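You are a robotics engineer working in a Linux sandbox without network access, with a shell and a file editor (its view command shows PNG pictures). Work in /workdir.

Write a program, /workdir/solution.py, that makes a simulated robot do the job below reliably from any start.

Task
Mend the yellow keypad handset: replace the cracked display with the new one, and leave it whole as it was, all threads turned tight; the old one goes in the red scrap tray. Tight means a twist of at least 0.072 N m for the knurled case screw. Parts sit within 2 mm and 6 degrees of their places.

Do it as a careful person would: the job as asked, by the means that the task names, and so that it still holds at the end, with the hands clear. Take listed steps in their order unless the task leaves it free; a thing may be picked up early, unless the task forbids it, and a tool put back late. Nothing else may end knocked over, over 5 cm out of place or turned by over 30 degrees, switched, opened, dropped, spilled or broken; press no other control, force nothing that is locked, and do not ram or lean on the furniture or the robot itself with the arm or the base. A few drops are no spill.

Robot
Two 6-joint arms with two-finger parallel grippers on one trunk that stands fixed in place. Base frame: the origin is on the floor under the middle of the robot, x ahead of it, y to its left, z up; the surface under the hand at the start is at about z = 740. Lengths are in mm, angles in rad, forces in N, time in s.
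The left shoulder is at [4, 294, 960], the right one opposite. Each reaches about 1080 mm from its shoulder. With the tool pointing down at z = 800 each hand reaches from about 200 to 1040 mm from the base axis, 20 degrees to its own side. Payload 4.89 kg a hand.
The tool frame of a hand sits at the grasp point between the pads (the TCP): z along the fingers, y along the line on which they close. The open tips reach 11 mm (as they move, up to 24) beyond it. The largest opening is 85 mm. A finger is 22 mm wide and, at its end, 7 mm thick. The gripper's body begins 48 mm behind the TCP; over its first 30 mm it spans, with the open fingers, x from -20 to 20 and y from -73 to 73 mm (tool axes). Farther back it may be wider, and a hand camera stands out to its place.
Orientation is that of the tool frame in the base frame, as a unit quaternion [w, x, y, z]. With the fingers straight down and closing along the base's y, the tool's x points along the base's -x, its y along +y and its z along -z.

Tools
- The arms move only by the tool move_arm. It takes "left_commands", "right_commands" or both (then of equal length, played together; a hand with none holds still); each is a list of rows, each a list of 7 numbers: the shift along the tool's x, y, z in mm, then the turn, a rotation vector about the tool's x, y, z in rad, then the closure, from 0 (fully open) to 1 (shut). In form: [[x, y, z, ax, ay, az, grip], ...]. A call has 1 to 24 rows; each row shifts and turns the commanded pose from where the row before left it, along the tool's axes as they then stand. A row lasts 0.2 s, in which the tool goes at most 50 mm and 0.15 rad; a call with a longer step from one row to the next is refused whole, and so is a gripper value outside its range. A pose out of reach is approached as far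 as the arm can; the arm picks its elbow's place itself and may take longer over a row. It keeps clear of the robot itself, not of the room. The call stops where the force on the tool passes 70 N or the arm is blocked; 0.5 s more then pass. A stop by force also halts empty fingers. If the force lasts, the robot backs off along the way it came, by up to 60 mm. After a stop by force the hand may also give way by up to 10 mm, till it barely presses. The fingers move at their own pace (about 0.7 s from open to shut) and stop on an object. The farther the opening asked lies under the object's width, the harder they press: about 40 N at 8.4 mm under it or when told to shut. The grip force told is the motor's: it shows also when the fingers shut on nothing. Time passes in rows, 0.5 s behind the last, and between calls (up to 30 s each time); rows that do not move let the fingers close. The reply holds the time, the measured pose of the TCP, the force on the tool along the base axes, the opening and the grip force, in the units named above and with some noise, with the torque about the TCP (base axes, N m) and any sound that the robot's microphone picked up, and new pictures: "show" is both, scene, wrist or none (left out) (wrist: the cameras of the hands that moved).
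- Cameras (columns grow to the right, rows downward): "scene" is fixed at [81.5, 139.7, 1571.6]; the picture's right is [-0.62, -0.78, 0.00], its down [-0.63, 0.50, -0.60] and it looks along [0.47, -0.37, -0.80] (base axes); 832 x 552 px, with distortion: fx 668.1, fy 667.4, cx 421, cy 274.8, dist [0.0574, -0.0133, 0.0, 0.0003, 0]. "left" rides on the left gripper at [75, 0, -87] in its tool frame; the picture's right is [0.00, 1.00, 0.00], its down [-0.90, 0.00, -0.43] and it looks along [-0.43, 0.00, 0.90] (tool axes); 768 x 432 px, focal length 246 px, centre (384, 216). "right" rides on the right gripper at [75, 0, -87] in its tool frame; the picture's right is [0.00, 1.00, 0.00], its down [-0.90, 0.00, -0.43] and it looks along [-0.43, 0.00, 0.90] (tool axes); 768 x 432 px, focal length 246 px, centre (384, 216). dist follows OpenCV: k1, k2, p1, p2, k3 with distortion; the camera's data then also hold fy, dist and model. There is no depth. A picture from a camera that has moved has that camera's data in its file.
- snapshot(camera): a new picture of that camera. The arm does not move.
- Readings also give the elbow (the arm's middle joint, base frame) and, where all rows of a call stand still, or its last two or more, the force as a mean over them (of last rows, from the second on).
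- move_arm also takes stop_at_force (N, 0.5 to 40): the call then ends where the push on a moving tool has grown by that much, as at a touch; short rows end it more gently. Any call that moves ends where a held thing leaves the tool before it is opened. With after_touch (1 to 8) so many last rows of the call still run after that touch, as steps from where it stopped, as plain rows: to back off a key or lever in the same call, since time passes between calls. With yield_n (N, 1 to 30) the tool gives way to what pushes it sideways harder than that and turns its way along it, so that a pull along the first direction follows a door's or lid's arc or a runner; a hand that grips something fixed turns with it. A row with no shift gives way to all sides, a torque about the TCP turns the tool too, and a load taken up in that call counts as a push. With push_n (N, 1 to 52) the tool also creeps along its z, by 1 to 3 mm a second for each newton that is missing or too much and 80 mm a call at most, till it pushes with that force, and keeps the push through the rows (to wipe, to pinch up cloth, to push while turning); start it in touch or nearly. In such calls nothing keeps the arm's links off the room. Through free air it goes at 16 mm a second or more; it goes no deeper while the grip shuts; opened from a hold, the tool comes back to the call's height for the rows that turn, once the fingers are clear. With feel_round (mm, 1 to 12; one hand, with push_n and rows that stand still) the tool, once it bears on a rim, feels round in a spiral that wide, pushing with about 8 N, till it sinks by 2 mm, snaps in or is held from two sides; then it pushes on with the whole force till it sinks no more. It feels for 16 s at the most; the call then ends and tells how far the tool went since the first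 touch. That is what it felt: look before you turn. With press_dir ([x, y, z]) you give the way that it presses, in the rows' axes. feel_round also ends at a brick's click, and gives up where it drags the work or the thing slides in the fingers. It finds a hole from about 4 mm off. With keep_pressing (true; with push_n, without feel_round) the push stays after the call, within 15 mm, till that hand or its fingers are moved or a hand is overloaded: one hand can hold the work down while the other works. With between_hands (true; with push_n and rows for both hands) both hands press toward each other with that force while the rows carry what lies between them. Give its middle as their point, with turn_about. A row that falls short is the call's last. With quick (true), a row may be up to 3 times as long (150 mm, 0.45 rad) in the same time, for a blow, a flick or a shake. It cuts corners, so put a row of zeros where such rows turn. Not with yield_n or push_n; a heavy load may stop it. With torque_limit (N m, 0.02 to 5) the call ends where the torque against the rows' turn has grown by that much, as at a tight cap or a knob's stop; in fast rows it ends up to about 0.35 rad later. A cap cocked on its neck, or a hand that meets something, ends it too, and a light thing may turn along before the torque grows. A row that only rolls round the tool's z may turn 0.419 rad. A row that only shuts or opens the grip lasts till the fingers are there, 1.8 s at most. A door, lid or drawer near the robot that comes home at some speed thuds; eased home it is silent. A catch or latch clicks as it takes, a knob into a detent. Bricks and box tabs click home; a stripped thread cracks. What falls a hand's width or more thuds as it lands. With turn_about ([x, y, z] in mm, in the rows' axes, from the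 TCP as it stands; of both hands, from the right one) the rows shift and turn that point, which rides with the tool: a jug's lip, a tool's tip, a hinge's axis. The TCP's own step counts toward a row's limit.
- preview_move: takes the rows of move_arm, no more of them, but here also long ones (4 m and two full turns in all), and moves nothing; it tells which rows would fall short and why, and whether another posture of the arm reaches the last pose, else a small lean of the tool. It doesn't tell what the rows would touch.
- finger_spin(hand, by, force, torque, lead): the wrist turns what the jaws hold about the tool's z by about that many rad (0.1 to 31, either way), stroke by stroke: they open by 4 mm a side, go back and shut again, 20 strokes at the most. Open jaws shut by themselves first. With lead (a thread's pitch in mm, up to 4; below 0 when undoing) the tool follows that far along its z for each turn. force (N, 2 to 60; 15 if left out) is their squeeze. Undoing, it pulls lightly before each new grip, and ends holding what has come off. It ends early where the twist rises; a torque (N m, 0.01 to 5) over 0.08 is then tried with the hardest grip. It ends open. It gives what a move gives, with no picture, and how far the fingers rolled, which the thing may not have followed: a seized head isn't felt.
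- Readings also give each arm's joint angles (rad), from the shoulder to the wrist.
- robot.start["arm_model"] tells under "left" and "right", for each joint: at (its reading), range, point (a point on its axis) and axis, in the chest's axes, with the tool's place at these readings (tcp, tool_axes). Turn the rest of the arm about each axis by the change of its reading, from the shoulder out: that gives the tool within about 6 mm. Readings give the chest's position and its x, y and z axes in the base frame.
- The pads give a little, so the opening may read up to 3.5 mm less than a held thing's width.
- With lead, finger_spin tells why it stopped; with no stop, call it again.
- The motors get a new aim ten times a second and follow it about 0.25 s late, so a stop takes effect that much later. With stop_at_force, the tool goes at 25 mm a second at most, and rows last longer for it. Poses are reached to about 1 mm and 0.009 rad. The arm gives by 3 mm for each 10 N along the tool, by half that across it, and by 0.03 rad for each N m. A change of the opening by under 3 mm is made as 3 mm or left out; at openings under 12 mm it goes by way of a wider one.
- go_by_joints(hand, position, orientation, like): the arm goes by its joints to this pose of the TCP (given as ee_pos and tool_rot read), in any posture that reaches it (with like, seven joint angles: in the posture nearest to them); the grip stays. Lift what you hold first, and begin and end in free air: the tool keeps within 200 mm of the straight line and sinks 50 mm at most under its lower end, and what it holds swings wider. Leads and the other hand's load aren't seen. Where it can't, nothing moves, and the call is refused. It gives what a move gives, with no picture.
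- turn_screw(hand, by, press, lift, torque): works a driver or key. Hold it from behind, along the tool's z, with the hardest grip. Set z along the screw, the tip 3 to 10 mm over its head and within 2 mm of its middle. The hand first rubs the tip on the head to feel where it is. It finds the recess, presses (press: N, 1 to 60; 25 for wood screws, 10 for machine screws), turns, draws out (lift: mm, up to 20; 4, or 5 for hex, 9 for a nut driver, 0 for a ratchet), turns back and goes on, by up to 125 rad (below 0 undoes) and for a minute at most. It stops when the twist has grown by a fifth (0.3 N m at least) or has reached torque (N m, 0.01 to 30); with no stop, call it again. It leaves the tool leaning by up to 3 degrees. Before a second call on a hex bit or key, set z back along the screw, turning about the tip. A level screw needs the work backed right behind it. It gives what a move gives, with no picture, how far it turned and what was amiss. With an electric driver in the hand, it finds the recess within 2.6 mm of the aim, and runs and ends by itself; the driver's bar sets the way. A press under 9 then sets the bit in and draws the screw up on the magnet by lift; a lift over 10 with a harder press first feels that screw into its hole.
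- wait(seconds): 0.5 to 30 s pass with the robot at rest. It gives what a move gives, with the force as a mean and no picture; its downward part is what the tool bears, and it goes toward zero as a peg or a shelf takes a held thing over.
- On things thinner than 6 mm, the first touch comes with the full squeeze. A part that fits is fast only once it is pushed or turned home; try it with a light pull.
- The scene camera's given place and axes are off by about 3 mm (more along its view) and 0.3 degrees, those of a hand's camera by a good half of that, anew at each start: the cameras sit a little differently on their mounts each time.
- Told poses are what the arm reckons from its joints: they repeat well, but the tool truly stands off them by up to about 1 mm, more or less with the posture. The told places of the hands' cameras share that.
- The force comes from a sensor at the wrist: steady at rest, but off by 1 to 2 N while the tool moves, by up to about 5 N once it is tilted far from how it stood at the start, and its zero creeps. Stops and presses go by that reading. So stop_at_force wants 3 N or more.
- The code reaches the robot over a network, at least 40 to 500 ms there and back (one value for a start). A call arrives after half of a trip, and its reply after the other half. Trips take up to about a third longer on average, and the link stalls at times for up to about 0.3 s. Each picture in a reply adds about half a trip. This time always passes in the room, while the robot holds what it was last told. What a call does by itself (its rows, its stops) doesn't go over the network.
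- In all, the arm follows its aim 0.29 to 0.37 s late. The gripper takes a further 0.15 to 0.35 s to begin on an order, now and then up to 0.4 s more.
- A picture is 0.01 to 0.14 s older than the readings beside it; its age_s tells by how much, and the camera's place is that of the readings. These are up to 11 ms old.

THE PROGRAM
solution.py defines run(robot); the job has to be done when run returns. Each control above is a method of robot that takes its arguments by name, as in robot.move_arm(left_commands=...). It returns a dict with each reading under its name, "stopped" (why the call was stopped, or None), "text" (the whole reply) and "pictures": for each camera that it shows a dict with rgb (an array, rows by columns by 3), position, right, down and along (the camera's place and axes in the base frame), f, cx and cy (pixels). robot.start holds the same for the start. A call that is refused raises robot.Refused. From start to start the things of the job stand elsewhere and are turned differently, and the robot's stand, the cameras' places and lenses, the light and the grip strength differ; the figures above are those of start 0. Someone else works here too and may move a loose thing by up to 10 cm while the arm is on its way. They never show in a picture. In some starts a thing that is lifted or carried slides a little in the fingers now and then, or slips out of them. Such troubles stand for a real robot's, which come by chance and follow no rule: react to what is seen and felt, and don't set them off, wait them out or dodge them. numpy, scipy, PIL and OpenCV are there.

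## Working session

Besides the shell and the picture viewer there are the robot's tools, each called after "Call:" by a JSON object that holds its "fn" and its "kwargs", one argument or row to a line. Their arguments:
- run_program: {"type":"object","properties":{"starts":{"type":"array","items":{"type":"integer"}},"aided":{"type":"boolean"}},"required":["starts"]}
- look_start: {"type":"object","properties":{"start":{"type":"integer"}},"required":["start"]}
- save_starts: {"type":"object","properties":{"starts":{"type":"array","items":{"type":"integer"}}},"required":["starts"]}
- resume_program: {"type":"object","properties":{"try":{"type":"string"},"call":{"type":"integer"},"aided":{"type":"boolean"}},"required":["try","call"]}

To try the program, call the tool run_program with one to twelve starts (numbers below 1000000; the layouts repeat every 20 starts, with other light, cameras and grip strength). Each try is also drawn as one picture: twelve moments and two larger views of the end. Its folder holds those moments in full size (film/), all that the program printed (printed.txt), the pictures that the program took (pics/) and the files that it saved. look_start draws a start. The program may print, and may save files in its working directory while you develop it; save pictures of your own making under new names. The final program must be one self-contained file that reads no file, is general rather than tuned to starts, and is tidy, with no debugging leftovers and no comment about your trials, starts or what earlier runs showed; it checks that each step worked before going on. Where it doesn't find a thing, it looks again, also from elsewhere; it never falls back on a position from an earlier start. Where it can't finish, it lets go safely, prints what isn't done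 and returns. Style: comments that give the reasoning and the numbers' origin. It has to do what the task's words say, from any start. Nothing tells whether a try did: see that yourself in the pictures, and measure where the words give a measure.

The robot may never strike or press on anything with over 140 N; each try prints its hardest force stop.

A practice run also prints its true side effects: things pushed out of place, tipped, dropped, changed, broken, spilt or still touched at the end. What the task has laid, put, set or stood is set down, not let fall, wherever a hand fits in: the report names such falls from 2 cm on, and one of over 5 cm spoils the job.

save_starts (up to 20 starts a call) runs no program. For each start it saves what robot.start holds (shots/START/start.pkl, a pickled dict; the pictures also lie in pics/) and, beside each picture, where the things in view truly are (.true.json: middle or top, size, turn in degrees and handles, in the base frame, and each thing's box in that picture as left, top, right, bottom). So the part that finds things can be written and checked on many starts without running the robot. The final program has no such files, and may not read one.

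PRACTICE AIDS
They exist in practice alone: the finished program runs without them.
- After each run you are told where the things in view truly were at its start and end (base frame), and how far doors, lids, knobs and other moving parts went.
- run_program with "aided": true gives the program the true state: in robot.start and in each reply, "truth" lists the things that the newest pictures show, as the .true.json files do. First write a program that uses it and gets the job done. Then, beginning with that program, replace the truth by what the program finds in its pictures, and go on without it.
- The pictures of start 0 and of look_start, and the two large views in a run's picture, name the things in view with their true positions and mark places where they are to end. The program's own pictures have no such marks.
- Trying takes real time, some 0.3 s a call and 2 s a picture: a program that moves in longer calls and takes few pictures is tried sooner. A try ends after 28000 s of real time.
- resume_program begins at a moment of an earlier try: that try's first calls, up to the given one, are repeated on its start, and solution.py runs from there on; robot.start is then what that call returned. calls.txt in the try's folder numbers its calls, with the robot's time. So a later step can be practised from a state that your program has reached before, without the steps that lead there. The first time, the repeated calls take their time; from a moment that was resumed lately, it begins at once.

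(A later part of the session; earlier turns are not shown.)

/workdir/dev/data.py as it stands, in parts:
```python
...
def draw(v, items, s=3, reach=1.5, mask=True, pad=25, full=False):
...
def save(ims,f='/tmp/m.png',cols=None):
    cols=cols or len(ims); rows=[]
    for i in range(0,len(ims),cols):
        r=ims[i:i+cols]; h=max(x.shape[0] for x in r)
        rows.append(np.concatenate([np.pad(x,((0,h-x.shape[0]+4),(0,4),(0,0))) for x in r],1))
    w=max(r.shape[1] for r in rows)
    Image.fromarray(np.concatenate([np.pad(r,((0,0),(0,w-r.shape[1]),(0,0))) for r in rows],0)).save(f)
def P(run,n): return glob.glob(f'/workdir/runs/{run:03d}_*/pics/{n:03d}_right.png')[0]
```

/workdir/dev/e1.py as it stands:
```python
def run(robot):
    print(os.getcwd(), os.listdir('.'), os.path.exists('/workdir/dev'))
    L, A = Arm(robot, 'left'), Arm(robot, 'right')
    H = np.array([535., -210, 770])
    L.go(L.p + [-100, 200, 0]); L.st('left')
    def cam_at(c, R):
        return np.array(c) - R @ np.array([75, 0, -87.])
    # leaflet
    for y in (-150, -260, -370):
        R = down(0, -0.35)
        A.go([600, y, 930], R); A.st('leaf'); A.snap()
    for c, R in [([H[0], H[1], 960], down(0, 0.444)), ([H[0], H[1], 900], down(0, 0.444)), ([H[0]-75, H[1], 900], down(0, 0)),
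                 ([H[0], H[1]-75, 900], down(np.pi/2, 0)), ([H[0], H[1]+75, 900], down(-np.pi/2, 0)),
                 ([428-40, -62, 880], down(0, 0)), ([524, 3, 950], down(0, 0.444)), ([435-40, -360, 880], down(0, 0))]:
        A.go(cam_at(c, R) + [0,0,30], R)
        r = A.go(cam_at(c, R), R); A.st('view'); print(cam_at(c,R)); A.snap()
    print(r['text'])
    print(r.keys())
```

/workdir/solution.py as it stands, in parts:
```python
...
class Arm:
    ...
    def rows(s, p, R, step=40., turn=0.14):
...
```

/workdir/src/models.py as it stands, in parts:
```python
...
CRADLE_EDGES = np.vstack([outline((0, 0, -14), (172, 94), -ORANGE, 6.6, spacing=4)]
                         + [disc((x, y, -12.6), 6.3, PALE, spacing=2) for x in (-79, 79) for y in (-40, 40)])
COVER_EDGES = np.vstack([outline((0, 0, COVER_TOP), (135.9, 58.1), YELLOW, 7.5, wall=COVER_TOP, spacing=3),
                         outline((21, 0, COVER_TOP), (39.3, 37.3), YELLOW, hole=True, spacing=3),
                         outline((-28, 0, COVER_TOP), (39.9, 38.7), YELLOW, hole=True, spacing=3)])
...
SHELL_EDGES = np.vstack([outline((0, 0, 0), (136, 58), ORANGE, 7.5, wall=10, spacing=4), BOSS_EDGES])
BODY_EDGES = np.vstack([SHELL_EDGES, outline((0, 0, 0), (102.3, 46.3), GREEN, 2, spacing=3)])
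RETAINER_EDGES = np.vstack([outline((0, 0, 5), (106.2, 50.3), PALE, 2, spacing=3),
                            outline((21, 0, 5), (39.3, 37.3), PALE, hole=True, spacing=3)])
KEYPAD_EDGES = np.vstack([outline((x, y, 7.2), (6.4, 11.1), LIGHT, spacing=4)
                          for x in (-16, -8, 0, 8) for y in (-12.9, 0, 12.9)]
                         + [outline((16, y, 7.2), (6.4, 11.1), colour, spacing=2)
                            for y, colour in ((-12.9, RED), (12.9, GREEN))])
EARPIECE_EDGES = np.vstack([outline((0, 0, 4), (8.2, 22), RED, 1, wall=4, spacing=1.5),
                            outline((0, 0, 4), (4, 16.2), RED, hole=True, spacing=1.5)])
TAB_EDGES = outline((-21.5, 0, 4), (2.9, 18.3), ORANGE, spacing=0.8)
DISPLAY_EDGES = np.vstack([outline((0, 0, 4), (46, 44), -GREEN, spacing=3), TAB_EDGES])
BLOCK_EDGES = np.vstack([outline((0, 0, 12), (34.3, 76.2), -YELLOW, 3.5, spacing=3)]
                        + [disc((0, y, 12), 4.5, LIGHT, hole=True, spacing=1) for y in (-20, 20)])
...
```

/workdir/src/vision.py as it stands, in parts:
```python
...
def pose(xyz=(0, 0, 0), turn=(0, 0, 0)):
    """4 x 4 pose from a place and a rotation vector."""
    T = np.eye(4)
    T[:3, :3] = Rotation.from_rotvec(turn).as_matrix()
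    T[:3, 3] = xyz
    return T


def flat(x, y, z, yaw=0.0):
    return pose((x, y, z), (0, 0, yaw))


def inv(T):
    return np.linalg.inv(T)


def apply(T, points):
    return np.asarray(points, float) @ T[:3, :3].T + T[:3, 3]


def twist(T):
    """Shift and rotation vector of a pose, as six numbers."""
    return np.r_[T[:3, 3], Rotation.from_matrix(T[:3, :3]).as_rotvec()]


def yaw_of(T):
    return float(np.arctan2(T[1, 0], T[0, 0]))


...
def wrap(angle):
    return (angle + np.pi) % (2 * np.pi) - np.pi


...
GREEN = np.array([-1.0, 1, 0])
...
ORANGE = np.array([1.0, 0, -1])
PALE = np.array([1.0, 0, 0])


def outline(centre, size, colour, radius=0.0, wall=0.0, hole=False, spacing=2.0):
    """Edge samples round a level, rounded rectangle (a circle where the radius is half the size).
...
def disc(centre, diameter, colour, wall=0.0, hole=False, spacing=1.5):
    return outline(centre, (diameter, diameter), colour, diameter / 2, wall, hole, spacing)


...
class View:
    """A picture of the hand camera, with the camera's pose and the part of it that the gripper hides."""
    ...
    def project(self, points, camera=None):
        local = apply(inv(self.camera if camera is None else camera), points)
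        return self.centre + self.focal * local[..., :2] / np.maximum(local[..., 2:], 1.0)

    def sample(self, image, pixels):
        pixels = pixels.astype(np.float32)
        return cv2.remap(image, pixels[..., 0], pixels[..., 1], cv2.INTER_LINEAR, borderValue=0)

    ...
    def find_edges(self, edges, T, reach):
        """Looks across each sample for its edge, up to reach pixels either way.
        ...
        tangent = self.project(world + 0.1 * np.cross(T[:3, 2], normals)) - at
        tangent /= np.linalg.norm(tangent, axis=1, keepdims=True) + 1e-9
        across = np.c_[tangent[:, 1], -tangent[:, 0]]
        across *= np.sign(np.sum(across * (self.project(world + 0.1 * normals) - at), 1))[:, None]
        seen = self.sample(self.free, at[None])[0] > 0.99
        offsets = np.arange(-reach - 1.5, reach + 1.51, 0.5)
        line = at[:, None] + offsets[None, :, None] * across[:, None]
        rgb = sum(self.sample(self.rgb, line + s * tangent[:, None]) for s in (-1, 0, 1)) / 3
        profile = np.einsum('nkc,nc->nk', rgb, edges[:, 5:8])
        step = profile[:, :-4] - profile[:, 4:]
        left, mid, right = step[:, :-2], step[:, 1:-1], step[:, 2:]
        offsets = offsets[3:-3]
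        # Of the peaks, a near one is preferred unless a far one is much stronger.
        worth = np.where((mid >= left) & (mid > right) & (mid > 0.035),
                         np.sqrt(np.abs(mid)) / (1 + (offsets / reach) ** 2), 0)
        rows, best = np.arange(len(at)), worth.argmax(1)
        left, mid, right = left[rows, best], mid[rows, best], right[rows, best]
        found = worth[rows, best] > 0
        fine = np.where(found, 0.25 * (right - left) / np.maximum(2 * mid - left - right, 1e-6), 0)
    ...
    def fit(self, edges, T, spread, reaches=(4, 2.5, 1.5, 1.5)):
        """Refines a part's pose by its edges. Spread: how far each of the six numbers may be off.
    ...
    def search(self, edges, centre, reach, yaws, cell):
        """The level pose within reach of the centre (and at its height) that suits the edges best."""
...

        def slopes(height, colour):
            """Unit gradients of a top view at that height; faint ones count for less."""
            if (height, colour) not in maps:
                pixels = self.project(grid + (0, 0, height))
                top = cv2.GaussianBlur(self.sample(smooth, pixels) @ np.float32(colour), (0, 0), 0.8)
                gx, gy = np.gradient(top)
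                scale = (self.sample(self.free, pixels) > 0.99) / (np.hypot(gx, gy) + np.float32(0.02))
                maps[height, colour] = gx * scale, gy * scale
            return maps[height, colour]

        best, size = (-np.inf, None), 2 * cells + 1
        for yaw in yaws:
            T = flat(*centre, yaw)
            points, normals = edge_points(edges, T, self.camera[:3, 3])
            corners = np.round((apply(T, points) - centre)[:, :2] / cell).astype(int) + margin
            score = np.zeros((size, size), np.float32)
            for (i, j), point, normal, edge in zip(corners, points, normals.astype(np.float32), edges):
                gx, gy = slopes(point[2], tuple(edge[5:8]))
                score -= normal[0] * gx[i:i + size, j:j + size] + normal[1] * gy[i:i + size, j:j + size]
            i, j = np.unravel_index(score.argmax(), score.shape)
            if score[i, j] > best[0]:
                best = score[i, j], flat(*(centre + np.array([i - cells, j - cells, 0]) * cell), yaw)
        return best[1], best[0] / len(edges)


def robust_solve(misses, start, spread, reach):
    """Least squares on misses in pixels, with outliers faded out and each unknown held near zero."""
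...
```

```bash
cd /workdir; grep -E "^(stroke| pressed|  nip| pull|open)" runs/009_start1/printed.txt | sed -E 's/c=\[[^]]*\] rot=\[[^]]*\]//' | cut -c1-150 | awk 'NR<=15 || NR>=24' | head -90; tail -5 runs/009_start1/printed.txt | cut -c1-600
```

```text
stroke 0 t=25.4 p=[ 674.1 -260.   799.4]  F=[0.48 0.49 0.19] T=[0.   0.   0.02] w=13.6 ff=40.5  
stroke 1 t=34.4 p=[ 673.8 -260.1  800.9]  F=[-0.17  0.12  2.39] T=[0.01 0.   0.02] w=13.6 ff=40.7  
stroke 2 t=43.2 p=[ 673.8 -260.1  801.4]  F=[-0.46  0.21  2.95] T=[-0.01 -0.05  0.  ] w=13.6 ff=40.7  
stroke 3 t=52.4 p=[ 673.8 -260.   802.1]  F=[-0.75  0.22  2.89] T=[-0.02 -0.03  0.03] w=13.3 ff=40.9  
stroke 4 t=61.1 p=[ 674.1 -259.7  802.2]  F=[-0.04  0.    2.64] T=[0.06 0.02 0.01] w=13.6 ff=40.4  
stroke 5 t=70.2 p=[ 673.7 -260.1  803. ]  F=[ 0.21 -0.09  2.48] T=[-0.02  0.04  0.01] w=13.3 ff=40.4  
 pull t=71.8 p=[ 673.6 -260.1  805.1]  F=[ 0.08 -0.1  -0.48] T=[ 0.02 -0.01  0.  ] w=13.3 ff=40.9  
stroke 6 t=81.7 p=[ 673.8 -259.5  802.8]  F=[ 0.07 -0.07  0.18] T=[-0.04 -0.03  0.  ] w=13.6 ff=40.7  
stroke 0 t=96.5 p=[ 796.1 -259.8  800.2]  F=[ 0.34 -0.13  2.78] T=[-0.03  0.03 -0.01] w=13.6 ff=41.2  
stroke 1 t=105.3 p=[ 796.  -259.3  801.2]  F=[ 0.1  -0.08  2.51] T=[-0.02  0.05  0.01] w=13.6 ff=40.4  
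stroke 2 t=114.1 p=[ 795.7 -259.7  801. ]  F=[0.17 0.12 0.52] T=[-0.02  0.06  0.02] w=13.6 ff=40.6  
stroke 3 t=123.0 p=[ 795.6 -259.5  802.5]  F=[-0.01 -0.12  2.26] T=[-0.02  0.03 -0.01] w=13.3 ff=40.8  
stroke 4 t=131.6 p=[ 795.7 -259.3  802.2]  F=[-0.5  -0.09  2.57] T=[0.02 0.   0.  ] w=13.6 ff=40.5  
stroke 5 t=140.4 p=[ 795.7 -259.3  803.4]  F=[ 0.02 -0.02  0.15] T=[ 0.01 -0.01  0.01] w=13.3 ff=40.7  
stroke 6 t=149.2 p=[ 795.7 -259.4  802.9]  F=[ 0.13  0.45 -0.12] T=[-0.05  0.    0.  ] w=13.6 ff=40.6  
 pressed t=301.7 p=[ 673.8 -259.8  800.5]  F=[-0.13  0.28  2.55] T=[-0.02  0.09  0.  ] w=13.6 ff=41.1  
stroke 4 q7=2.901 t=310.0 p=[ 673.8 -259.7  800. ]  F=[0.4 0.6 0.5] T=[-0.07  0.04  0.02] w=13.6 ff=41.0  
 pressed t=316.3 p=[ 673.8 -259.6  800. ]  F=[-0.3   0.25  2.84] T=[-0.01  0.02  0.  ] w=13.3 ff=41.3  
stroke 5 q7=-2.449 t=317.6 p=[ 673.8 -259.5  800. ]  F=[ 0.7 -0.2  0.5] T=[ 0.01  0.02 -0.02] w=13.3 ff=41.1 stopped in row 3 (right hand): the torque
  nip q7=-2.414 t=318.8 p=[ 673.8 -259.5  800. ]  F=[0.3 0.4 0.2] T=[-0.06  0.03  0.02] w=13.3 ff=40.6  
  nip q7=-2.374 t=319.9 p=[ 673.8 -259.5  800. ]  F=[ 0.  -0.2  0.3] T=[ 0.02 -0.02  0.03] w=13.3 ff=41.0  
  nip q7=-2.335 t=321.0 p=[ 673.8 -259.5  800. ]  F=[-0.2  0.3  0.3] T=[-0.05 -0.03  0.02] w=13.3 ff=40.3  
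  nip q7=-2.290 t=322.1 p=[ 673.8 -259.4  800. ]  F=[0.3 0.1 0.1] T=[0.01 0.04 0.  ] w=13.3 ff=40.9  
  nip q7=-2.253 t=323.2 p=[ 673.9 -259.4  800. ]  F=[ 0.1  0.5 -0.1] T=[-0.06  0.01  0.02] w=13.3 ff=40.4  
  nip q7=-2.211 t=324.3 p=[ 673.9 -259.4  800. ]  F=[0.2 0.8 0.2] T=[-0.12  0.01  0.02] w=13.3 ff=41.0  
  nip q7=-2.175 t=325.4 p=[ 673.9 -259.4  800. ]  F=[0.1 0.2 0. ] T=[-0.03  0.01  0.01] w=13.3 ff=40.7  
  nip q7=-2.135 t=326.5 p=[ 673.9 -259.4  800. ]  F=[0.1 0.4 0.8] T=[-0.05  0.    0.02] w=13.3 ff=41.3  
  nip q7=-2.093 t=327.6 p=[ 673.9 -259.4  799.9]  F=[0.1 0.5 0.8] T=[-0.07  0.01  0.02] w=13.3 ff=40.7  
  nip q7=-2.056 t=328.7 p=[ 673.9 -259.4  799.9]  F=[0.3 0.4 0.2] T=[-0.06  0.02  0.02] w=13.3 ff=41.3  
  nip q7=-2.012 t=329.8 p=[ 673.9 -259.4  799.9]  F=[0.4 0.2 0.3] T=[-0.02  0.05  0.02] w=13.3 ff=41.3  
  nip q7=-1.976 t=330.9 p=[ 673.9 -259.4  799.9]  F=[0.4 0.4 0.2] T=[-0.05  0.06  0.02] w=13.3 ff=40.9  
  nip q7=-1.932 t=332.0 p=[ 673.9 -259.4  799.9]  F=[0.4 0.7 0. ] T=[-0.1   0.06  0.02] w=13.3 ff=40.9  
  nip q7=-1.895 t=333.1 p=[ 673.9 -259.4  799.9]  F=[0.5 0.8 0.3] T=[-0.12  0.06  0.02] w=13.3 ff=41.0  
 pressed t=337.4 p=[ 673.9 -259.3  799.9]  F=[0.1  0.38 2.64] T=[-0.14  0.08  0.  ] w=13.6 ff=40.9  
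stroke 6 q7=-1.751 t=339.7 p=[ 674.  -259.3  799.8]  F=[ 0.3 -0.2 -0.1] T=[ 0.    0.02 -0.04] w=13.6 ff=40.5 stopped in row 6 (right hand): the torque
  nip q7=-1.717 t=341.0 p=[ 673.8 -259.2  799.8]  F=[-0.2  0.7  0.7] T=[-0.12  0.01  0.05] w=13.6 ff=40.6  
  nip q7=-1.677 t=342.1 p=[ 673.7 -259.2  799.8]  F=[-0.5  0.5 -0.3] T=[-0.08 -0.06  0.04] w=13.6 ff=41.0  
  nip q7=-1.635 t=343.2 p=[ 673.7 -259.2  799.8]  F=[ 0.6 -0.2  0. ] T=[0.02 0.07 0.06] w=13.6 ff=41.2  
  nip q7=-1.597 t=344.3 p=[ 673.8 -259.2  799.8]  F=[-0.1  0.3 -0.4] T=[-0.05 -0.03  0.05] w=13.6 ff=41.5  
  nip q7=-1.557 t=345.4 p=[ 673.8 -259.2  799.8]  F=[0. 0. 0.] T=[ 0.   -0.02  0.06] w=13.6 ff=41.1  
  nip q7=-1.518 t=346.5 p=[ 673.8 -259.2  799.8]  F=[0.2 0.3 0.3] T=[-0.05  0.01  0.08] w=13.6 ff=41.0  
  nip q7=-1.478 t=347.6 p=[ 673.8 -259.2  799.8]  F=[ 0.2  0.5 -0.1] T=[-0.08  0.01  0.08] w=13.6 ff=41.0  
  nip q7=-1.438 t=348.7 p=[ 673.8 -259.2  799.8]  F=[-0.2  0.4 -0.2] T=[-0.06 -0.05  0.08] w=13.6 ff=40.8  
  nip q7=-1.398 t=349.8 p=[ 673.8 -259.2  799.8]  F=[0.4 0.1 0.3] T=[-0.02  0.05  0.09] w=13.6 ff=40.7  
  nip q7=-1.360 t=350.9 p=[ 673.9 -259.3  799.7]  F=[0.2 0.  0.3] T=[-0.01  0.02  0.09] w=13.3 ff=40.8  
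  nip q7=-1.319 t=352.0 p=[ 673.9 -259.3  799.7]  F=[0.2 0.  0. ] T=[0.01 0.03 0.1 ] w=13.6 ff=40.9  
  nip q7=-1.278 t=353.1 p=[ 673.9 -259.3  799.7]  F=[ 0.2  0.6 -0.1] T=[-0.09 -0.02  0.09] w=13.6 ff=40.9  
  nip q7=-1.239 t=354.2 p=[ 673.9 -259.2  799.7]  F=[0.4 0.3 0. ] T=[-0.03  0.    0.1 ] w=13.6 ff=40.8  
  nip q7=-1.201 t=355.3 p=[ 674.  -259.2  799.7]  F=[0.  0.4 0.6] T=[-0.07  0.01  0.09] w=13.6 ff=40.9  
 pressed t=359.6 p=[ 673.8 -259.6  798.7]  F=[-0.28 -0.48  2.56] T=[-0.02  0.04  0.07] w=13.6 ff=41.2  
stroke 7 q7=-2.883 t=360.4 p=[ 673.7 -259.7  798.6]  F=[-0.1  0.1  0.5] T=[-0.11  0.02 -0.15] w=13.3 ff=40.6 stopped in row 2 (right hand): the torque
  nip q7=-2.857 t=361.6 p=[ 673.7 -259.5  798.6]  F=[0.3 0.9 0.6] T=[-0.04  0.02  0.09] w=13.3 ff=40.8  
  nip q7=-2.817 t=362.7 p=[ 673.7 -259.5  798.6]  F=[0.1 0.4 0.5] T=[-0.04  0.03  0.11] w=13.6 ff=40.5  
  nip q7=-2.780 t=363.8 p=[ 673.7 -259.5  798.6]  F=[0.5 0.4 0.3] T=[-0.05  0.07  0.1 ] w=13.6 ff=40.8  
  nip q7=-2.737 t=364.9 p=[ 673.7 -259.5  798.6]  F=[0.4 0.3 0.8] T=[-0.03  0.04  0.1 ] w=13.6 ff=40.4  
  nip q7=-2.697 t=366.0 p=[ 673.7 -259.5  798.6]  F=[0.6 0.3 0.4] T=[-0.05  0.08  0.1 ] w=13.6 ff=40.5  
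  nip q7=-2.658 t=367.1 p=[ 673.7 -259.5  798.6]  F=[0.4 0.3 0.3] T=[-0.04  0.06  0.1 ] w=13.6 ff=40.4  
  nip q7=-2.618 t=368.2 p=[ 673.7 -259.4  798.6]  F=[0.5 0.1 0.5] T=[-0.02  0.06  0.11] w=13.6 ff=41.0  
  nip q7=-2.574 t=369.3 p=[ 673.7 -259.4  798.6]  F=[ 0.4  0.4 -0.3] T=[-0.09  0.06  0.09] w=13.6 ff=41.2  
  nip q7=-2.539 t=370.4 p=[ 673.7 -259.4  798.6]  F=[ 0.   0.5 -0.1] T=[-0.09  0.03  0.12] w=13.6 ff=41.2  
  nip q7=-2.496 t=371.5 p=[ 673.7 -259.4  798.6]  F=[0.6 0.4 0.4] T=[-0.07  0.06  0.09] w=13.6 ff=41.1  
  nip q7=-2.457 t=372.6 p=[ 673.7 -259.4  798.6]  F=[ 0.4  0.1 -0.2] T=[-0.02  0.01  0.1 ] w=13.3 ff=41.0  
  nip q7=-2.417 t=373.7 p=[ 673.6 -259.3  798.6]  F=[ 0.   0.1 -0.1] T=[-0.01  0.    0.11] w=13.6 ff=41.1  
  nip q7=-2.377 t=374.8 p=[ 673.6 -259.3  798.6]  F=[0.4 0.5 0.5] T=[-0.07  0.02  0.12] w=13.6 ff=40.5  
  nip q7=-2.339 t=375.9 p=[ 673.6 -259.3  798.6]  F=[ 0.2  0.4 -0.1] T=[-0.04  0.03  0.11] w=13.6 ff=40.9  
 pressed t=380.1 p=[ 673.6 -259.5  799.7]  F=[-0.63 -0.17  4.6 ] T=[-0.07  0.14  0.01] w=13.6 ff=41.0  
stroke 8 q7=-2.880 t=380.9 p=[ 673.6 -259.7  799.7]  F=[ 0.4 -0.3  0.4] T=[-0.09  0.09 -0.15] w=13.6 ff=40.9 stopped in row 2 (right hand): the torque
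  nip q7=-2.850 t=382.1 p=[ 673.5 -259.4  799.7]  F=[0.2 1.  0.2] T=[-0.06  0.04  0.09] w=13.6 ff=40.7  
  nip q7=-2.813 t=383.2 p=[ 673.6 -259.4  799.7]  F=[0.4 0.7 0.4] T=[-0.09  0.05  0.09] w=13.6 ff=41.3  
  nip q7=-2.770 t=384.3 p=[ 673.6 -259.4  799.7]  F=[0.8 0.6 0.4] T=[-0.07  0.12  0.1 ] w=13.6 ff=41.0  
  nip q7=-2.731 t=385.4 p=[ 673.5 -259.4  799.7]  F=[0.6 0.5 0.2] T=[-0.08  0.09  0.11] w=13.3 ff=41.1  
  nip q7=-2.695 t=386.5 p=[ 673.5 -259.3  799.7]  F=[-0.1  0.7  0.4] T=[-0.11 -0.03  0.11] w=13.6 ff=40.7  
  nip q7=-2.651 t=387.6 p=[ 673.5 -259.3  799.7]  F=[0.5 0.1 0.3] T=[-0.02  0.04  0.11] w=13.6 ff=40.3  
  nip q7=-2.615 t=388.8 p=[ 673.5 -259.3  799.7]  F=[ 0.4 -0.2  0.2] T=[0.02 0.04 0.13] w=13.6 ff=40.8  
  nip q7=-2.571 t=389.9 p=[ 673.5 -259.3  799.7]  F=[0.5 0.3 0.2] T=[-0.05  0.08  0.11] w=13.6 ff=40.3  
  nip q7=-2.534 t=391.0 p=[ 673.5 -259.2  799.7]  F=[ 0.8  0.2 -0.1] T=[-0.03  0.04  0.11] w=13.6 ff=40.8  
  nip q7=-2.492 t=392.1 p=[ 673.5 -259.2  799.7]  F=[0.6 0.2 0. ] T=[-0.04  0.08  0.1 ] w=13.6 ff=40.9  
  nip q7=-2.452 t=393.2 p=[ 673.5 -259.2  799.7]  F=[ 0.3  0.4 -0.1] T=[-0.03  0.03  0.1 ] w=13.6 ff=40.5  
  nip q7=-2.409 t=394.3 p=[ 673.5 -259.2  799.7]  F=[0.4 0.4 0.3] T=[-0.06  0.07  0.09] w=13.6 ff=40.3  
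  nip q7=-2.375 t=395.4 p=[ 673.5 -259.1  799.7]  F=[-0.7  0.7  1.8] T=[-0.11  0.05  0.1 ] w=13.6 ff=40.8  
  nip q7=-2.334 t=396.5 p=[ 673.5 -259.1  799.7]  F=[ 0.5  0.7 -0.3] T=[-0.08  0.08  0.11] w=13.3 ff=40.4  
open t=399.6 p=[ 673.3 -258.9  798.5]  F=[0.57 0.41 0.18] T=[-0.08  0.06  0.  ] w=22.4 ff=0.0  
  nip q7=-2.334 t=396.5 p=[ 673.5 -259.1  799.7] c=[ 673.6 -259.7  799.7] rot=[0.003 0.    2.377] F=[ 0.5  0.7 -0.3] T=[-0.08  0.08  0.11] w=13.3 ff=40.4  
     yellow front cover [735.0, -260.0, 768.0] y-91.0 t0 [762.0, 773.0]; knurled case screw [674.0, -260.0, 774.0] y55.0 t0 [768.0, 781.0]; knurled case screw [841.0, -264.0, 747.0] y101.0 t180 [740.0, 753.0]
open t=399.6 p=[ 673.3 -258.9  798.5] c=[ 673.6 -259.7  799.1] rot=[0.003 0.    2.935] F=[0.57 0.41 0.18] T=[-0.08  0.06  0.  ] w=22.4 ff=0.0  
     new display [755.0, -260.0, 764.0] y-91.0 t0 [762.0, 766.0]; display retainer [735.0, -260.0, 765.0] y-90.0 t0 [762.0, 768.0]; keypad [707.0, -260.0, 771.0] y-90.0 t0 [767.0, 774.0]; earpiece capsule [782.0, -260.0, 769.0] y-90.0 t0 [767.0, 771.0]; yellow front cover [735.0, -260.0, 768.0] y-91.0 t0 [762.0, 773.0]; knurled case screw [674.0, -260.0, 774.0] y55.0 t0 [768.0, 781.0]; knurled case screw [841.0, -264.0, 747.0] y101.0 t180 [740.0, 753.0]; cracked display [774.0, -440.0, 746.0] y-90.0 t0 [744.0, 748.0]; handset body [735.0, -260.0, 762.0] y-90.0 t0 [752.0, 772.0]
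     knurled case screw [674.0, -260.0, 774.0] y55.0 t0 [768.0, 781.0]; knurled case screw [841.0, -264.0, 747.0] y101.0 t180 [740.0, 753.0]
```

```bash
cd /workdir; cat > src/hand.py <<'E'
from vision import *

# --------------------------------------------------------------------------- the arm

FLIP = np.diag([-1.0, 1, -1, 1])
WRIST_LIMIT = 2.95            # the last joint's range is 3.05 either way


class Hand:
    """One arm. Its poses are upright: flat(x, y, z, 0) has the fingers down and the camera toward the robot.

    Moves are first queued as rows and then sent together by go(), as every call costs time.
    """

    def __init__(self, robot, side):
        self.robot, self.side = robot, side
        self.mount = np.eye(4)
        self.rows = []
        self._read(robot.start)
        self.aim = self.at.copy()
        self.closure = float(np.clip(1 - self.opening / 85, 0, 1))

    def _read(self, reply):
        def told(name):
            return reply[f'{self.side}_{name}']
        w, x, y, z = told('tool_rot')
        self.at = pose(told('ee_pos'), Rotation.from_quat([x, y, z, w]).as_rotvec()) @ FLIP
        self.opening = told('width')
        self.force = np.array(reply.get(f'{self.side}_mean force', told('force')))
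        self.torque = told('ft_torque')[2]
        self.wrist = told('joint angles')[6]

    def _row(self, shift=(0, 0, 0), turn=(0, 0, 0)):
        """Queues one row in the upright axes, rounded as the arm will round it."""
        shift, turn = np.round(shift, 1), np.round(turn, 3)
        self.aim = self.aim @ pose(shift, turn)
        self.wrist -= turn[2]
        self.rows.append([*map(float, FLIP[:3, :3] @ shift), *map(float, FLIP[:3, :3] @ turn), self.closure])

    def rest(self, rows=1):
        for _ in range(rows):
            self._row()
        return self

    def jaws(self, opening):
        self.closure = float(np.clip(1 - opening / 85, 0, 1))
        return self.rest()

    def roll(self, angle):
        """Rolls about the fingers' axis; above 0 is clockwise from above, the way a screw goes in."""
        count = int(np.ceil(abs(angle) / 0.417))
        for step in np.diff(np.round(np.linspace(0, angle, count + 1), 3)):
            self._row(turn=(0, 0, -step))
        return self

    def to(self, goal, step=35.0):
        """Goes straight to the goal, after rolling the way round that the wrist allows."""
        roll = -wrap(yaw_of(goal) - yaw_of(self.aim))
        if abs(self.wrist + roll) > WRIST_LIMIT + 0.05:
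            roll -= np.sign(roll) * 2 * np.pi
        if abs(roll) > 0.3:
            self.roll(roll)
        start = self.aim
        change = twist(inv(start) @ goal)
        count = int(max(1, np.ceil(np.linalg.norm(change[:3]) / step), np.ceil(np.linalg.norm(change[3:]) / 0.12)))
        for share in np.arange(1, count + 1) / count:
            row = twist(inv(self.aim) @ start @ pose(share * change[:3], share * change[3:]))
            self._row(row[:3], row[3:])
        return self

    def by(self, dz, step=35.0):
        return self.to(pose((0, 0, dz)) @ self.aim, step)

    def go(self, **options):
        """Sends the queued rows. Returns why the arm stopped early, or None."""
        rows, self.rows = self.rows, []
        for first in range(0, len(rows), 24):
            reply = self.robot.move_arm(**{f'{self.side}_commands': rows[first:first + 24]}, show='none', **options)
            self._read(reply)
            if reply['stopped']:
                self.aim = self.at.copy()
                return reply['stopped']
        return None

    def look(self):
        picture = self.robot.snapshot(camera=self.side)['pictures'][self.side]
        return View(picture, self.at @ FLIP, self.opening, self.mount)
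E
cat > dev/mk.py <<'E'
import sys,re
"""build solution.py from src modules (+ optional dev tails)"""
parts=[]
for f in sys.argv[1:]:
    s=open(f).read()
    s=re.sub(r'^from (vision|models|hand|job) import \*\n','',s,flags=re.M)
    parts.append(s.strip('\n')+'\n')
open('/workdir/solution.py','w').write('\n\n'.join(parts))
E
cat > dev/x1.py <<'E'
def run(robot):
    np.set_printoptions(suppress=True,precision=2,linewidth=200)
    h=Hand(robot,'right'); L=Hand(robot,'left'); L.to(flat(450,300,1060)).go()
    rng=np.random.default_rng(0)
    h.to(flat(600,-260,880)).rest(2).go()
    def rep(tag):
        e=twist(inv(h.aim)@h.at); print(tag,e[:3],e[3:]*1000)
    rep('start')
    h.rest(3).go(); rep('still')
    for mode in ('one 3','one 8','1.2 steps','force'):
        for i in range(6):
            g=flat(600+rng.normal()*.3,-260+rng.normal()*.3,880,rng.normal()*.004)
            if mode=='one 3': h.to(pose((0,0,3))@g).by(-3).rest().go()
            if mode=='one 8': h.to(pose((0,0,8))@g).by(-8).rest().go()
            if mode=='1.2 steps': h.to(pose((0,0,4.8))@g).by(-4.8,1.25).rest().go()
            if mode=='force': h.to(pose((0,0,6))@g).go(); h.by(-6,3.1).go(stop_at_force=4)
            rep(mode)
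    for i in range(8):
        h.to(flat(600+rng.normal()*60,-260+rng.normal()*60,880)).rest().go(); rep('far')
        h.rest(2).go(); rep('  still')
        h.by(-5).rest().go(); rep('  down')
E
python dev/mk.py src/vision.py src/hand.py dev/x1.py
```

```text
(no output)
```

Call:
{"fn": "run_program", "kwargs": {
  "starts": [2],
  "aided": true
}}

```text
start 2: the program ran to its end; ended at 79 s after 57 calls; force stops 0; side effects: none; picture: runs/010_start2/film.png
truly, at the start (base frame, mm): new display middle [560.0, -123.0, 754.0], turned -88.0 degrees; display retainer middle [685.0, -260.0, 765.0], turned -90.0 degrees; keypad middle [657.0, -260.0, 771.0], turned -90.0 degrees; yellow front cover middle [685.0, -260.0, 768.0], turned -90.0 degrees; knurled case screw middle [624.0, -260.0, 774.0], turned -90.0 degrees; knurled case screw middle [746.0, -260.0, 774.0], turned -90.0 degrees; cracked display middle [705.0, -260.0, 764.0], turned -90.0 degrees; red scrap tray top [725.0, -440.0, 744.0], turned -90.0 degrees; screw block middle [585.0, -410.0, 746.0], turned -90.0 degrees; processor shield middle [565.0, 109.0, 754.0], turned -90.0 degrees; spares board middle [658.0, -59.0, 749.0], turned -88.0 degrees; zoom camera middle [620.0, 109.0, 754.0], turned -90.0 degrees; vibration motor middle [565.0, 161.0, 755.0], turned -90.0 degrees; wide camera middle [620.0, 161.0, 754.0], turned -90.0 degrees; lens ring middle [675.0, 161.0, 754.0], turned -90.0 degrees; module bracket middle [740.0, 109.0, 754.0], turned -90.0 degrees
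truly, at the end (base frame, mm): new display middle [560.0, -123.0, 754.0], turned -88.0 degrees; display retainer middle [685.0, -260.0, 765.0], turned -90.0 degrees; keypad middle [657.0, -260.0, 771.0], turned -90.0 degrees; yellow front cover middle [685.0, -260.0, 768.0], turned -90.0 degrees; knurled case screw middle [624.0, -260.0, 774.0], turned -90.0 degrees; knurled case screw middle [746.0, -260.0, 774.0], turned -90.0 degrees; cracked display middle [705.0, -260.0, 764.0], turned -90.0 degrees; red scrap tray top [725.0, -440.0, 744.0], turned -90.0 degrees; handset body middle [685.0, -260.0, 762.0], turned -90.0 degrees; spares board middle [658.0, -59.0, 749.0], turned -88.0 degrees; screw block middle [585.0, -410.0, 746.0], turned -90.0 degrees; red scrap tray middle [725.0, -440.0, 751.0], turned -90.0 degrees; zoom camera middle [620.0, 109.0, 754.0], turned -90.0 degrees; repair leaflet middle [939.0, -292.0, 873.0], turned -87.0 degrees; processor shield middle [565.0, 109.0, 754.0], turned -90.0 degrees; speaker module middle [565.0, 265.0, 755.0], turned -90.0 degrees
start [0.4 0.1 0.2] [0. 0. 0.]
still [0.5 0.  0.3] [0. 0. 0.]
one 3 [ 0.5 -0.  -0. ] [ 0.  0. -3.]
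one 3 [0.5 0.2 0.6] [ 0.  0. -1.]
one 3 [ 0.1 -0.3  0.3] [-0.  0.  3.]
one 3 [0.3 0.4 0.4] [-0.  0. -0.]
one 3 [ 0.6  0.3 -0. ] [-0.  0.  5.]
one 3 [0.1 0.4 0.6] [-0. -0.  1.]
one 8 [-0.1 -0.1  0.5] [-0. -0.  1.]
one 8 [0.1 0.1 0.2] [-0. -0. -1.]
one 8 [0.4 0.  0.5] [-0. -0.  3.]
one 8 [0.5 0.1 0.3] [-0.  0. -1.]
one 8 [0.6 0.1 0.4] [-0.  0.  1.]
one 8 [ 0.3 -0.   0.5] [-0.  0. -1.]
1.2 steps [-0.3  0.1  0.7] [ 0.  0. -3.]
1.2 steps [0.2 0.4 0.5] [-0. -0.  2.]
1.2 steps [ 0.4 -0.2  0.5] [ 0. -0. -1.]
1.2 steps [ 0.1 -0.3  0.6] [-0. -0. -0.]
1.2 steps [ 0.2  -0.31  0.3 ] [ 0. -0. -1.]
1.2 steps [0.3  0.19 0.2 ] [ 0. -0. -3.]
force [0.01 0.19 0.  ] [-0.  0. -2.]
force [ 0.3  -0.41  0.4 ] [ 0. -0.  3.]
force [-0.2  -0.51  0.4 ] [0. 0. 3.]
force [-0.19 -0.11  0.5 ] [ 0. -0.  1.]
force [0.51 0.09 0.3 ] [ 0.  0. -3.]
force [ 0.71 -0.21  0.5 ] [ 0.  0. -3.]
far [ 0.03 -0.03  0.  ] [ 0.  2. -0.]
  still [-0.07  0.07  0.2 ] [ 0.  0. -0.]
  down [-0.17  0.17  0.4 ] [ 0.  0. -0.]
far [0.43 0.17 0.3 ] [ 0.  2. -0.]
  still [0.43 0.27 0.3 ] [ 0.  0. -0.]
  down [ 0.23 -0.03  0.3 ] [ 0.  0. -0.]
far [ 0.13 -0.03  0.2 ] [ 0.  0. -0.]
  still [ 0.33 -0.23  0.2 ] [ 0.  0. -0.]
  down [-0.07 -0.13  0.  ] [ 0.  0. -0.]
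far [0.53 0.37 0.5 ] [ 0.  0. -0.]
  still [0.53 0.17 0.6 ] [ 0.  0. -0.]
  down [0.33 0.07 0.3 ] [ 0.  0. -0.]
far [ 0.03 -0.13  0.4 ] [ 2. -0. -0.]
  still [0.03 0.07 0.3 ] [ 0.  0. -0.]
  down [-0.17 -0.03  0.1 ] [ 0.  0. -0.]
far [0.53 0.47 0.3 ] [ 0.  0. -0.]
  still [0.53 0.57 0.2 ] [ 0.  0. -0.]
  down [ 0.63 -0.43  0.1 ] [ 0.  0. -0.]
far [-0.07  0.37  0.4 ] [ 0.  0. -0.]
  still [0.03 0.17 0.4 ] [ 0.  0. -0.]
  down [0.03 0.07 0.1 ] [ 0.  0. -0.]
far [ 0.13  0.27 -0.1 ] [ 0.  2. -0.]
  still [0.13 0.17 0.1 ] [ 0.  0. -0.]
  down [0.23 0.17 0.2 ] [ 0.  0. -0.]
```

```bash
cd /workdir; python - <<'E'
s=open('src/vision.py').read()
s=s.replace("""PALE = np.array([1.0, 0, 0])
""","""PALE = np.array([1.0, 0, 0])
ANY = np.zeros(3)             # for outlines whose background varies: any change of colour counts
""")
s=s.replace("""        profile = np.einsum('nkc,nc->nk', rgb, edges[:, 5:8])
        step = profile[:, :-4] - profile[:, 4:]
""","""        change, colours = rgb[:, :-4] - rgb[:, 4:], edges[:, 5:8]
        step = np.where(colours.any(1)[:, None], np.einsum('nkc,nc->nk', change, colours),
                        np.sqrt(np.mean(change ** 2, 2)))
""")
old=s[s.index("        def slopes(height, colour):"):s.index("        best, size = ")]
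new='''        def slopes(height, colour):
            """Unit gradients of a top view at that height, as complex numbers; faint ones count for less."""
            if (height, colour) not in maps:
                pixels = self.project(grid + (0, 0, height))
                gx, gy = np.gradient(cv2.GaussianBlur(self.sample(smooth, pixels), (0, 0), 0.8), axis=(0, 1))
                slope = gx + 1j * gy
                # Squaring doubles the angle, which drops an edge's sign.
                slope = slope @ np.float32(colour) if any(colour) else np.mean(slope ** 2, 2)
                faint = 0.02 if any(colour) else 0.02 ** 2
                maps[height, colour] = slope * (self.sample(self.free, pixels) > 0.99) / (np.abs(slope) + faint)
            return maps[height, colour]

'''
s=s.replace(old,new)
old=s[s.index("            for (i, j), point, normal, edge in zip("):s.index("            i, j = np.unravel_index")]
new='''            for (i, j), point, normal, edge in zip(corners, points, normals, edges):
                inward = complex(-normal[0], normal[1]) ** (1 if edge[5:8].any() else 2)
                score += (inward * slopes(point[2], tuple(edge[5:8]))[i:i + size, j:j + size]).real
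'''
s=s.replace(old,new)
s+='''

def calibrate(views, edges, T, height_spread):
    """The error of the camera's mount and the pose of a level thing, from views of it from all round.

    The thing stays put while the camera's error turns with the hand, which tells the two apart.
    """
    start, mount, x = T, np.eye(4), np.zeros(12)
    spread = [1.5, 1.5, 2.5, 0.004, 0.004, 0.004, 3, 3, height_spread, 0.002, 0.002, 0.03]
    for reach in (7, 5, 3, 1.5, 1.5):
        for view in views:
            view.camera = view.told @ mount
        sightings = [view.find_edges(edges, T, reach) for view in views]

        def misses(c):
            thing, fix = start @ pose(c[6:9], c[9:]), pose(c[:3], c[3:6])
            return np.concatenate([np.sum((view.project(apply(thing, points), view.told @ fix) - place)
                                          * across, 1)[found]
                                   for view, (points, across, place, found) in zip(views, sightings)])

        x = robust_solve(misses, x, spread, reach)
        mount, T = pose(x[:3], x[3:6]), start @ pose(x[6:9], x[9:])
    return mount, T, np.sum(np.abs(misses(x)) < 0.7) / sum(len(s[0]) for s in sightings)
'''
open('src/vision.py','w').write(s)
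s=open('src/models.py').read()
s=s.replace("outline((0, 0, 5), (106.2, 50.3), PALE, 2, spacing=3)","outline((0, 0, 5), (106.2, 50.3), ANY, 2, spacing=3)").replace("(39.3, 37.3), PALE, hole=True","(39.3, 37.3), ANY, hole=True")
s=s.replace("(46, 44), -GREEN, spacing=3)","(46, 44), ANY, spacing=3)")
s=s.replace("BLOCK_EDGES =","SCREW_EDGES = disc((0, 0, 7), 14, ANY, wall=7, spacing=0.7)\nBLOCK_EDGES =")
open('src/models.py','w').write(s)
E
cat > /tmp/t.py <<'E'
import sys,time; sys.path.insert(0,'/workdir/dev')
from data import *
from models import *
np.set_printoptions(suppress=True,precision=2,linewidth=200)
def tw(T): t=twist(T); return f'{t[:3]} {np.round(t[3:]*1000)}'
for e in (COVER_EDGES,np.vstack([COVER_EDGES,CRADLE_EDGES])):
    M,T,q=calibrate([view(P(9,n),85) for n in (6,9,13)],e,flat(735,-260,762.4),0.1); print(tw(M),tw(T),q)
FREE=[2,2,2,.05,.05,.05]; LEVEL=[2,2,1,.002,.002,.05]
def rep(tag,run,n,w,e,g,spread=FREE,search=True):
    v=view(P(run,n),w,M); sc=0
    if search: g,sc=v.search(e,g[:3,3],8,yaw_of(g)+np.radians(np.arange(-6,7,2)),1.0)
    T,q=v.fit(e,g,spread); print(f'{tag:10s}{n} sc={sc:.2f} q={q:.2f}',tw(T),'| hand',tw(inv(v.tool@np.diag([-1,1,-1,1.]))@T)); return draw(v,[(e,T)],s=2,pad=12)
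B=flat(734.5,-260.5,762.4); ims=[]
for n,w,dz in ((80,70,0),(84,58,0),(88,58,18),(173,58,18),(175,58,6),(177,58,0),(181,70,0)): rep('cover',9,n,w,COVER_EDGES,B@flat(0,0,dz))
for n,w,dz in ((98,60,0),(102,50,0),(104,50,14),(155,50,14),(158,50,4),(160,50,0),(164,60,0)):
    im=rep('retainer',9,n,w,RETAINER_EDGES,B@flat(0,0,dz)); rep('  keys',9,n,w,KEYPAD_EDGES,B@flat(-28,0,dz+5)); rep('  ear',9,n,w,EARPIECE_EDGES,B@flat(47,0,dz+5),LEVEL);rep('  shell',9,n,w,SHELL_EDGES,B,LEVEL)
    if n in (104,158): ims.append(im)
for n,w in ((106,50),(112,60),(149,60),(152,50)): 
    im=rep('ret park',9,n,w,RETAINER_EDGES,flat(773,-133,776 if n==106 else 752.4,-.07))
    if n in (106,149): ims.append(im)
for n,w,dz in ((114,54,0),(117,44,0),(119,44,8),(137,44,12),(139,44,4),(141,44,0),(143,44,0),(147,54,0)):
    im=rep('display',9,n,w,DISPLAY_EDGES,B@flat(20,0,dz)); rep('  body',9,n,w,BODY_EDGES,B,LEVEL)
    if n in (114,137,139,147): ims.append(im)
for n,w,z in ((129,54,752.4),(133,44,752.4),(135,44,774.4)): ims.append(rep('new',9,n,w,DISPLAY_EDGES,flat(599.5,-132.5,z,-.07)))
ims.append(rep('tray',9,127,54,DISPLAY_EDGES,flat(774,-440.5,744.4)))
save(ims,cols=6)
E
python /tmp/t.py
```

```text
[0.91 0.9  0.24] [ 0.  0. -0.] [ 734.4 -260.5  762.4] [ 0.  0. -1.] 0.9715189873417721
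[0.82 1.1  0.25] [ 1.  1. -0.] [ 734.4  -260.49  762.4 ] [ 1.  1. -1.] 0.9105990783410138
cover     80 sc=0.90 q=0.98 [ 734.62 -260.74  762.3 ] [5. 3. 3.] | hand [ -0.38   0.02 -52.66] [2. 8. 6.]
cover     84 sc=0.78 q=0.96 [ 734.7  -260.84  762.46] [0. 2. 3.] | hand [ -0.38   0.02 -21.67] [-2.  6.  6.]
cover     88 sc=0.78 q=0.85 [ 734.57 -260.59  780.07] [ 2. -2.  3.] | hand [ -0.41   0.04 -21.66] [-0.  2.  6.]
cover     173 sc=0.78 q=0.91 [ 735.01 -260.97  779.68] [-7. -0.  3.] | hand [  0.25  -0.03 -21.95] [-7. -2.  4.]
cover     175 sc=0.78 q=0.92 [ 734.87 -260.96  768.24] [-7.  5.  3.] | hand [  0.11  -0.03 -21.99] [-7.  2.  4.]
cover     177 sc=0.80 q=0.93 [ 735.27 -260.83  763.25] [-9.  6.  3.] | hand [  0.22  -0.04 -21.94] [-10.   5.   4.]
cover     181 sc=0.91 q=0.96 [ 735.05 -260.45  762.44] [-1.  0.  2.] | hand [  0.11   0.19 -49.37] [-4.  3.  3.]
retainer  98 sc=0.95 q=0.98 [ 734.41 -260.76  763.25] [-3. -1.  7.] | hand [ -0.01   0.01 -41.93] [-4. -4. 11.]
  keys    98 sc=0.84 q=1.00 [ 706.33 -261.16  768.03] [-6. 18.  8.] | hand [-28.1   -0.48 -37.23] [-8. 15. 11.]
  ear     98 sc=0.74 q=0.60 [ 782.15 -260.49  767.39] [-0. -0. -0.] | hand [ 47.71   0.46 -37.66] [-1. -3.  3.]
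  shell   98 sc=0.67 q=0.84 [ 734.87 -260.6   761.62] [-0. -0.  4.] | hand [  0.45   0.18 -43.56] [-1. -3.  7.]
retainer  102 sc=0.76 q=0.94 [ 734.78 -260.33  763.27] [-1. -2.  4.] | hand [  4.43   0.05 -21.05] [-0. -4.  7.]
  keys    102 sc=0.85 q=0.96 [ 706.62 -260.61  767.96] [-6. 15.  4.] | hand [-23.74  -0.31 -16.43] [-5. 13.  7.]
  ear     102 sc=0.70 q=0.80 [ 782.96 -260.14  767.33] [-0. -0. -0.] | hand [ 52.59   0.38 -16.89] [ 1. -2.  3.]
  shell   102 sc=0.51 q=0.77 [ 735.03 -260.56  761.85] [0. 0. 2.] | hand [  4.68  -0.17 -22.48] [ 1. -2.  5.]
retainer  104 sc=0.68 q=0.89 [ 734.45 -260.5   776.48] [-2.  0.  4.] | hand [  4.52   0.07 -21.31] [-3. -2.  7.]
  keys    104 sc=0.85 q=0.94 [ 706.17 -260.81  781.47] [-4. 17.  4.] | hand [-23.77  -0.31 -16.39] [-6. 14.  7.]
  ear     104 sc=0.67 q=0.79 [ 781.95 -260.29  781.23] [ 0. -0. -1.] | hand [ 52.01   0.41 -16.45] [-1. -3.  1.]
  shell   104 sc=0.37 q=0.45 [ 734.78 -260.45  763.54] [ 0. -0.  6.] | hand [  4.88   0.11 -34.25] [-1. -3.  8.]
retainer  155 sc=0.65 q=0.85 [ 735.23 -260.84  776.97] [-15.  -3.  -2.] | hand [  4.83   0.   -21.49] [-12.  -5.   2.]
  keys    155 sc=0.85 q=0.96 [ 706.88 -260.9   781.99] [-12.  19.  -3.] | hand [-23.53  -0.17 -16.53] [-10.  17.   1.]
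  ear     155 sc=0.68 q=0.64 [ 783.43 -260.82  781.26] [ 0. -0. -1.] | hand [ 53.02   0.21 -17.11] [ 2. -2.  3.]
  shell   155 sc=0.40 q=0.46 [ 734.76 -260.2   762.5 ] [-0.  0.  8.] | hand [  4.38   0.68 -35.96] [ 2. -2. 12.]
retainer  158 sc=0.74 q=0.91 [ 734.89 -260.65  766.84] [-12.  -0.  -1.] | hand [  4.7    0.02 -21.3 ] [-10.  -2.   3.]
  keys    158 sc=0.85 q=0.96 [ 706.64 -260.73  771.73] [-11.  19.  -2.] | hand [-23.56  -0.17 -16.47] [-10.  17.   2.]
  ear     158 sc=0.63 q=0.60 [ 782.81 -260.62  771.27] [-0. -0.  5.] | hand [ 52.61   0.2  -16.78] [ 2. -2.  8.]
  shell   158 sc=0.54 q=0.77 [ 734.76 -260.44  761.79] [0. 0. 5.] | hand [  4.57   0.24 -26.35] [ 2. -2.  8.]
retainer  160 sc=0.74 q=0.91 [ 734.96 -260.46  764.31] [-14.  -6.  -1.] | hand [  4.7   -0.01 -21.18] [-12.  -7.   2.]
  keys    160 sc=0.87 q=0.96 [ 706.77 -260.52  768.91] [-12.  15.  -2.] | hand [-23.49  -0.17 -16.61] [-10.  13.   1.]
  ear     160 sc=0.68 q=0.73 [ 784.54 -260.38  767.4 ] [-0. -0. 11.] | hand [ 54.28   0.23 -18.01] [ 2. -1. 14.]
  shell   160 sc=0.52 q=0.75 [ 734.83 -260.31  761.91] [-0.  0.  4.] | hand [  4.58   0.14 -23.57] [ 2. -1.  7.]
retainer  164 sc=0.94 q=0.95 [ 734.58 -260.24  763.5 ] [-1. -3. -4.] | hand [  4.47   0.23 -41.42] [-0. -2. -0.]
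  keys    164 sc=0.85 q=0.99 [ 706.41 -260.28  768.31] [ 3. 13. -3.] | hand [-23.7    0.07 -36.57] [ 4. 15.  0.]
  ear     164 sc=0.72 q=0.60 [ 782.4  -260.37  767.39] [ 0. -0. -0.] | hand [ 52.29   0.28 -37.61] [1. 2. 3.]
  shell   164 sc=0.66 q=0.81 [ 735.05 -260.4   761.85] [-0. -0.  2.] | hand [  4.93   0.08 -43.08] [1. 2. 6.]
ret park  106 sc=0.61 q=0.84 [ 773.81 -133.21  776.13] [ -3. -12. -64.] | hand [  4.8    0.07 -21.66] [ -0. -11.   6.]
ret park  112 sc=0.78 q=0.86 [ 773.84 -132.72  752.5 ] [ -2.  -8. -65.] | hand [  4.78   0.4  -47.88] [ 1. -8.  5.]
ret park  149 sc=0.79 q=0.84 [ 773.78 -132.78  752.45] [ -4.  -7. -65.] | hand [  5.31   0.14 -47.54] [ -5. -12.   3.]
ret park  152 sc=0.58 q=0.54 [ 774.38 -134.52  751.84] [ 28. -20. -28.] | hand [  5.71  -1.27 -22.61] [ 26. -24.  39.]
display   114 sc=0.70 q=0.81 [ 754.36 -261.25  764.12] [ 4. -2. -3.] | hand [ -0.16  -0.74 -36.18] [2. 0. 4.]
  body    114 sc=0.56 q=0.68 [ 734.88 -260.59  762.06] [0. 0. 3.] | hand [-19.65  -0.21 -38.19] [-1.  3.  9.]
display   117 sc=0.61 q=0.85 [ 754.96 -259.83  762.09] [  3. -11.   2.] | hand [ -0.28   0.21 -23.58] [ 2. -8. -0.]
  body    117 sc=0.53 q=0.76 [ 734.8  -260.3   762.01] [0. 0. 4.] | hand [-20.45  -0.22 -23.61] [-1.  3.  1.]
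display   119 sc=0.63 q=0.71 [ 753.8  -263.95  771.64] [-12.   8.  -8.] | hand [ -1.36  -3.73 -22.02] [-13.  11. -10.]
  body    119 sc=0.54 q=0.70 [ 734.76 -260.49  762.11] [0. 0. 4.] | hand [-20.41  -0.24 -31.52] [-1.  3.  2.]
display   137 sc=0.64 q=0.83 [ 754.53 -257.26  775.19] [  7. -11.   3.] | hand [ -0.84   3.16 -22.08] [11. -9.  9.]
  body    137 sc=0.54 q=0.71 [ 734.84 -260.59  761.97] [-0.  0.  3.] | hand [-20.54  -0.22 -35.26] [4. 3. 9.]
display   139 sc=0.66 q=0.79 [ 754.9  -257.41  766.29] [  8. -29.   4.] | hand [ -0.2    2.95 -22.91] [ 13. -27.  10.]
  body    139 sc=0.51 q=0.72 [ 734.74 -260.48  762.14] [-0.  0.  4.] | hand [-20.35  -0.22 -27.04] [ 5.  2. 10.]
display   141 sc=0.63 q=0.79 [ 754.83 -257.21  763.27] [  9. -15.  -7.] | hand [ -0.45   3.11 -22.62] [ 14. -14.  -1.]
  body    141 sc=0.53 q=0.76 [ 734.7  -260.48  762.29] [0. 0. 4.] | hand [-20.56  -0.28 -23.59] [ 4.  2. 10.]
display   143 sc=0.63 q=0.81 [ 754.62 -257.21  763.49] [  6. -11.  -4.] | hand [ -0.65   3.14 -22.21] [ 9. -9.  1.]
  body    143 sc=0.52 q=0.73 [ 734.69 -260.53  762.22] [-0.  0.  4.] | hand [-20.57  -0.28 -23.46] [3. 2. 9.]
display   147 sc=0.72 q=0.78 [ 754.09 -260.65  763.66] [ 5. -8.  2.] | hand [ -0.94  -0.45 -36.52] [ 8. -7.  9.]
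  body    147 sc=0.57 q=0.67 [ 734.74 -260.31  761.94] [-0.  0.  3.] | hand [-20.29  -0.21 -38.22] [3. 1. 9.]
new       129 sc=0.85 q=0.97 [ 599.92 -133.1   751.3 ] [ -5.   3. -68.] | hand [ -0.24  -0.61 -53.67] [-8.  4.  1.]
new       133 sc=0.66 q=0.99 [ 599.72 -132.31  751.82] [ -1.  -1. -71.] | hand [ -0.31  -0.05 -23.15] [-5. -0. -2.]
new       135 sc=0.70 q=1.00 [ 599.3  -132.19  774.07] [ -1.   2. -72.] | hand [ -0.37  -0.04 -23.11] [-5.  2. -4.]
tray      127 sc=0.85 q=0.97 [ 774.32 -440.88  743.38] [-2.  2. -1.] | hand [ -0.72  -0.42 -61.5 ] [-3.  4. -3.]
```

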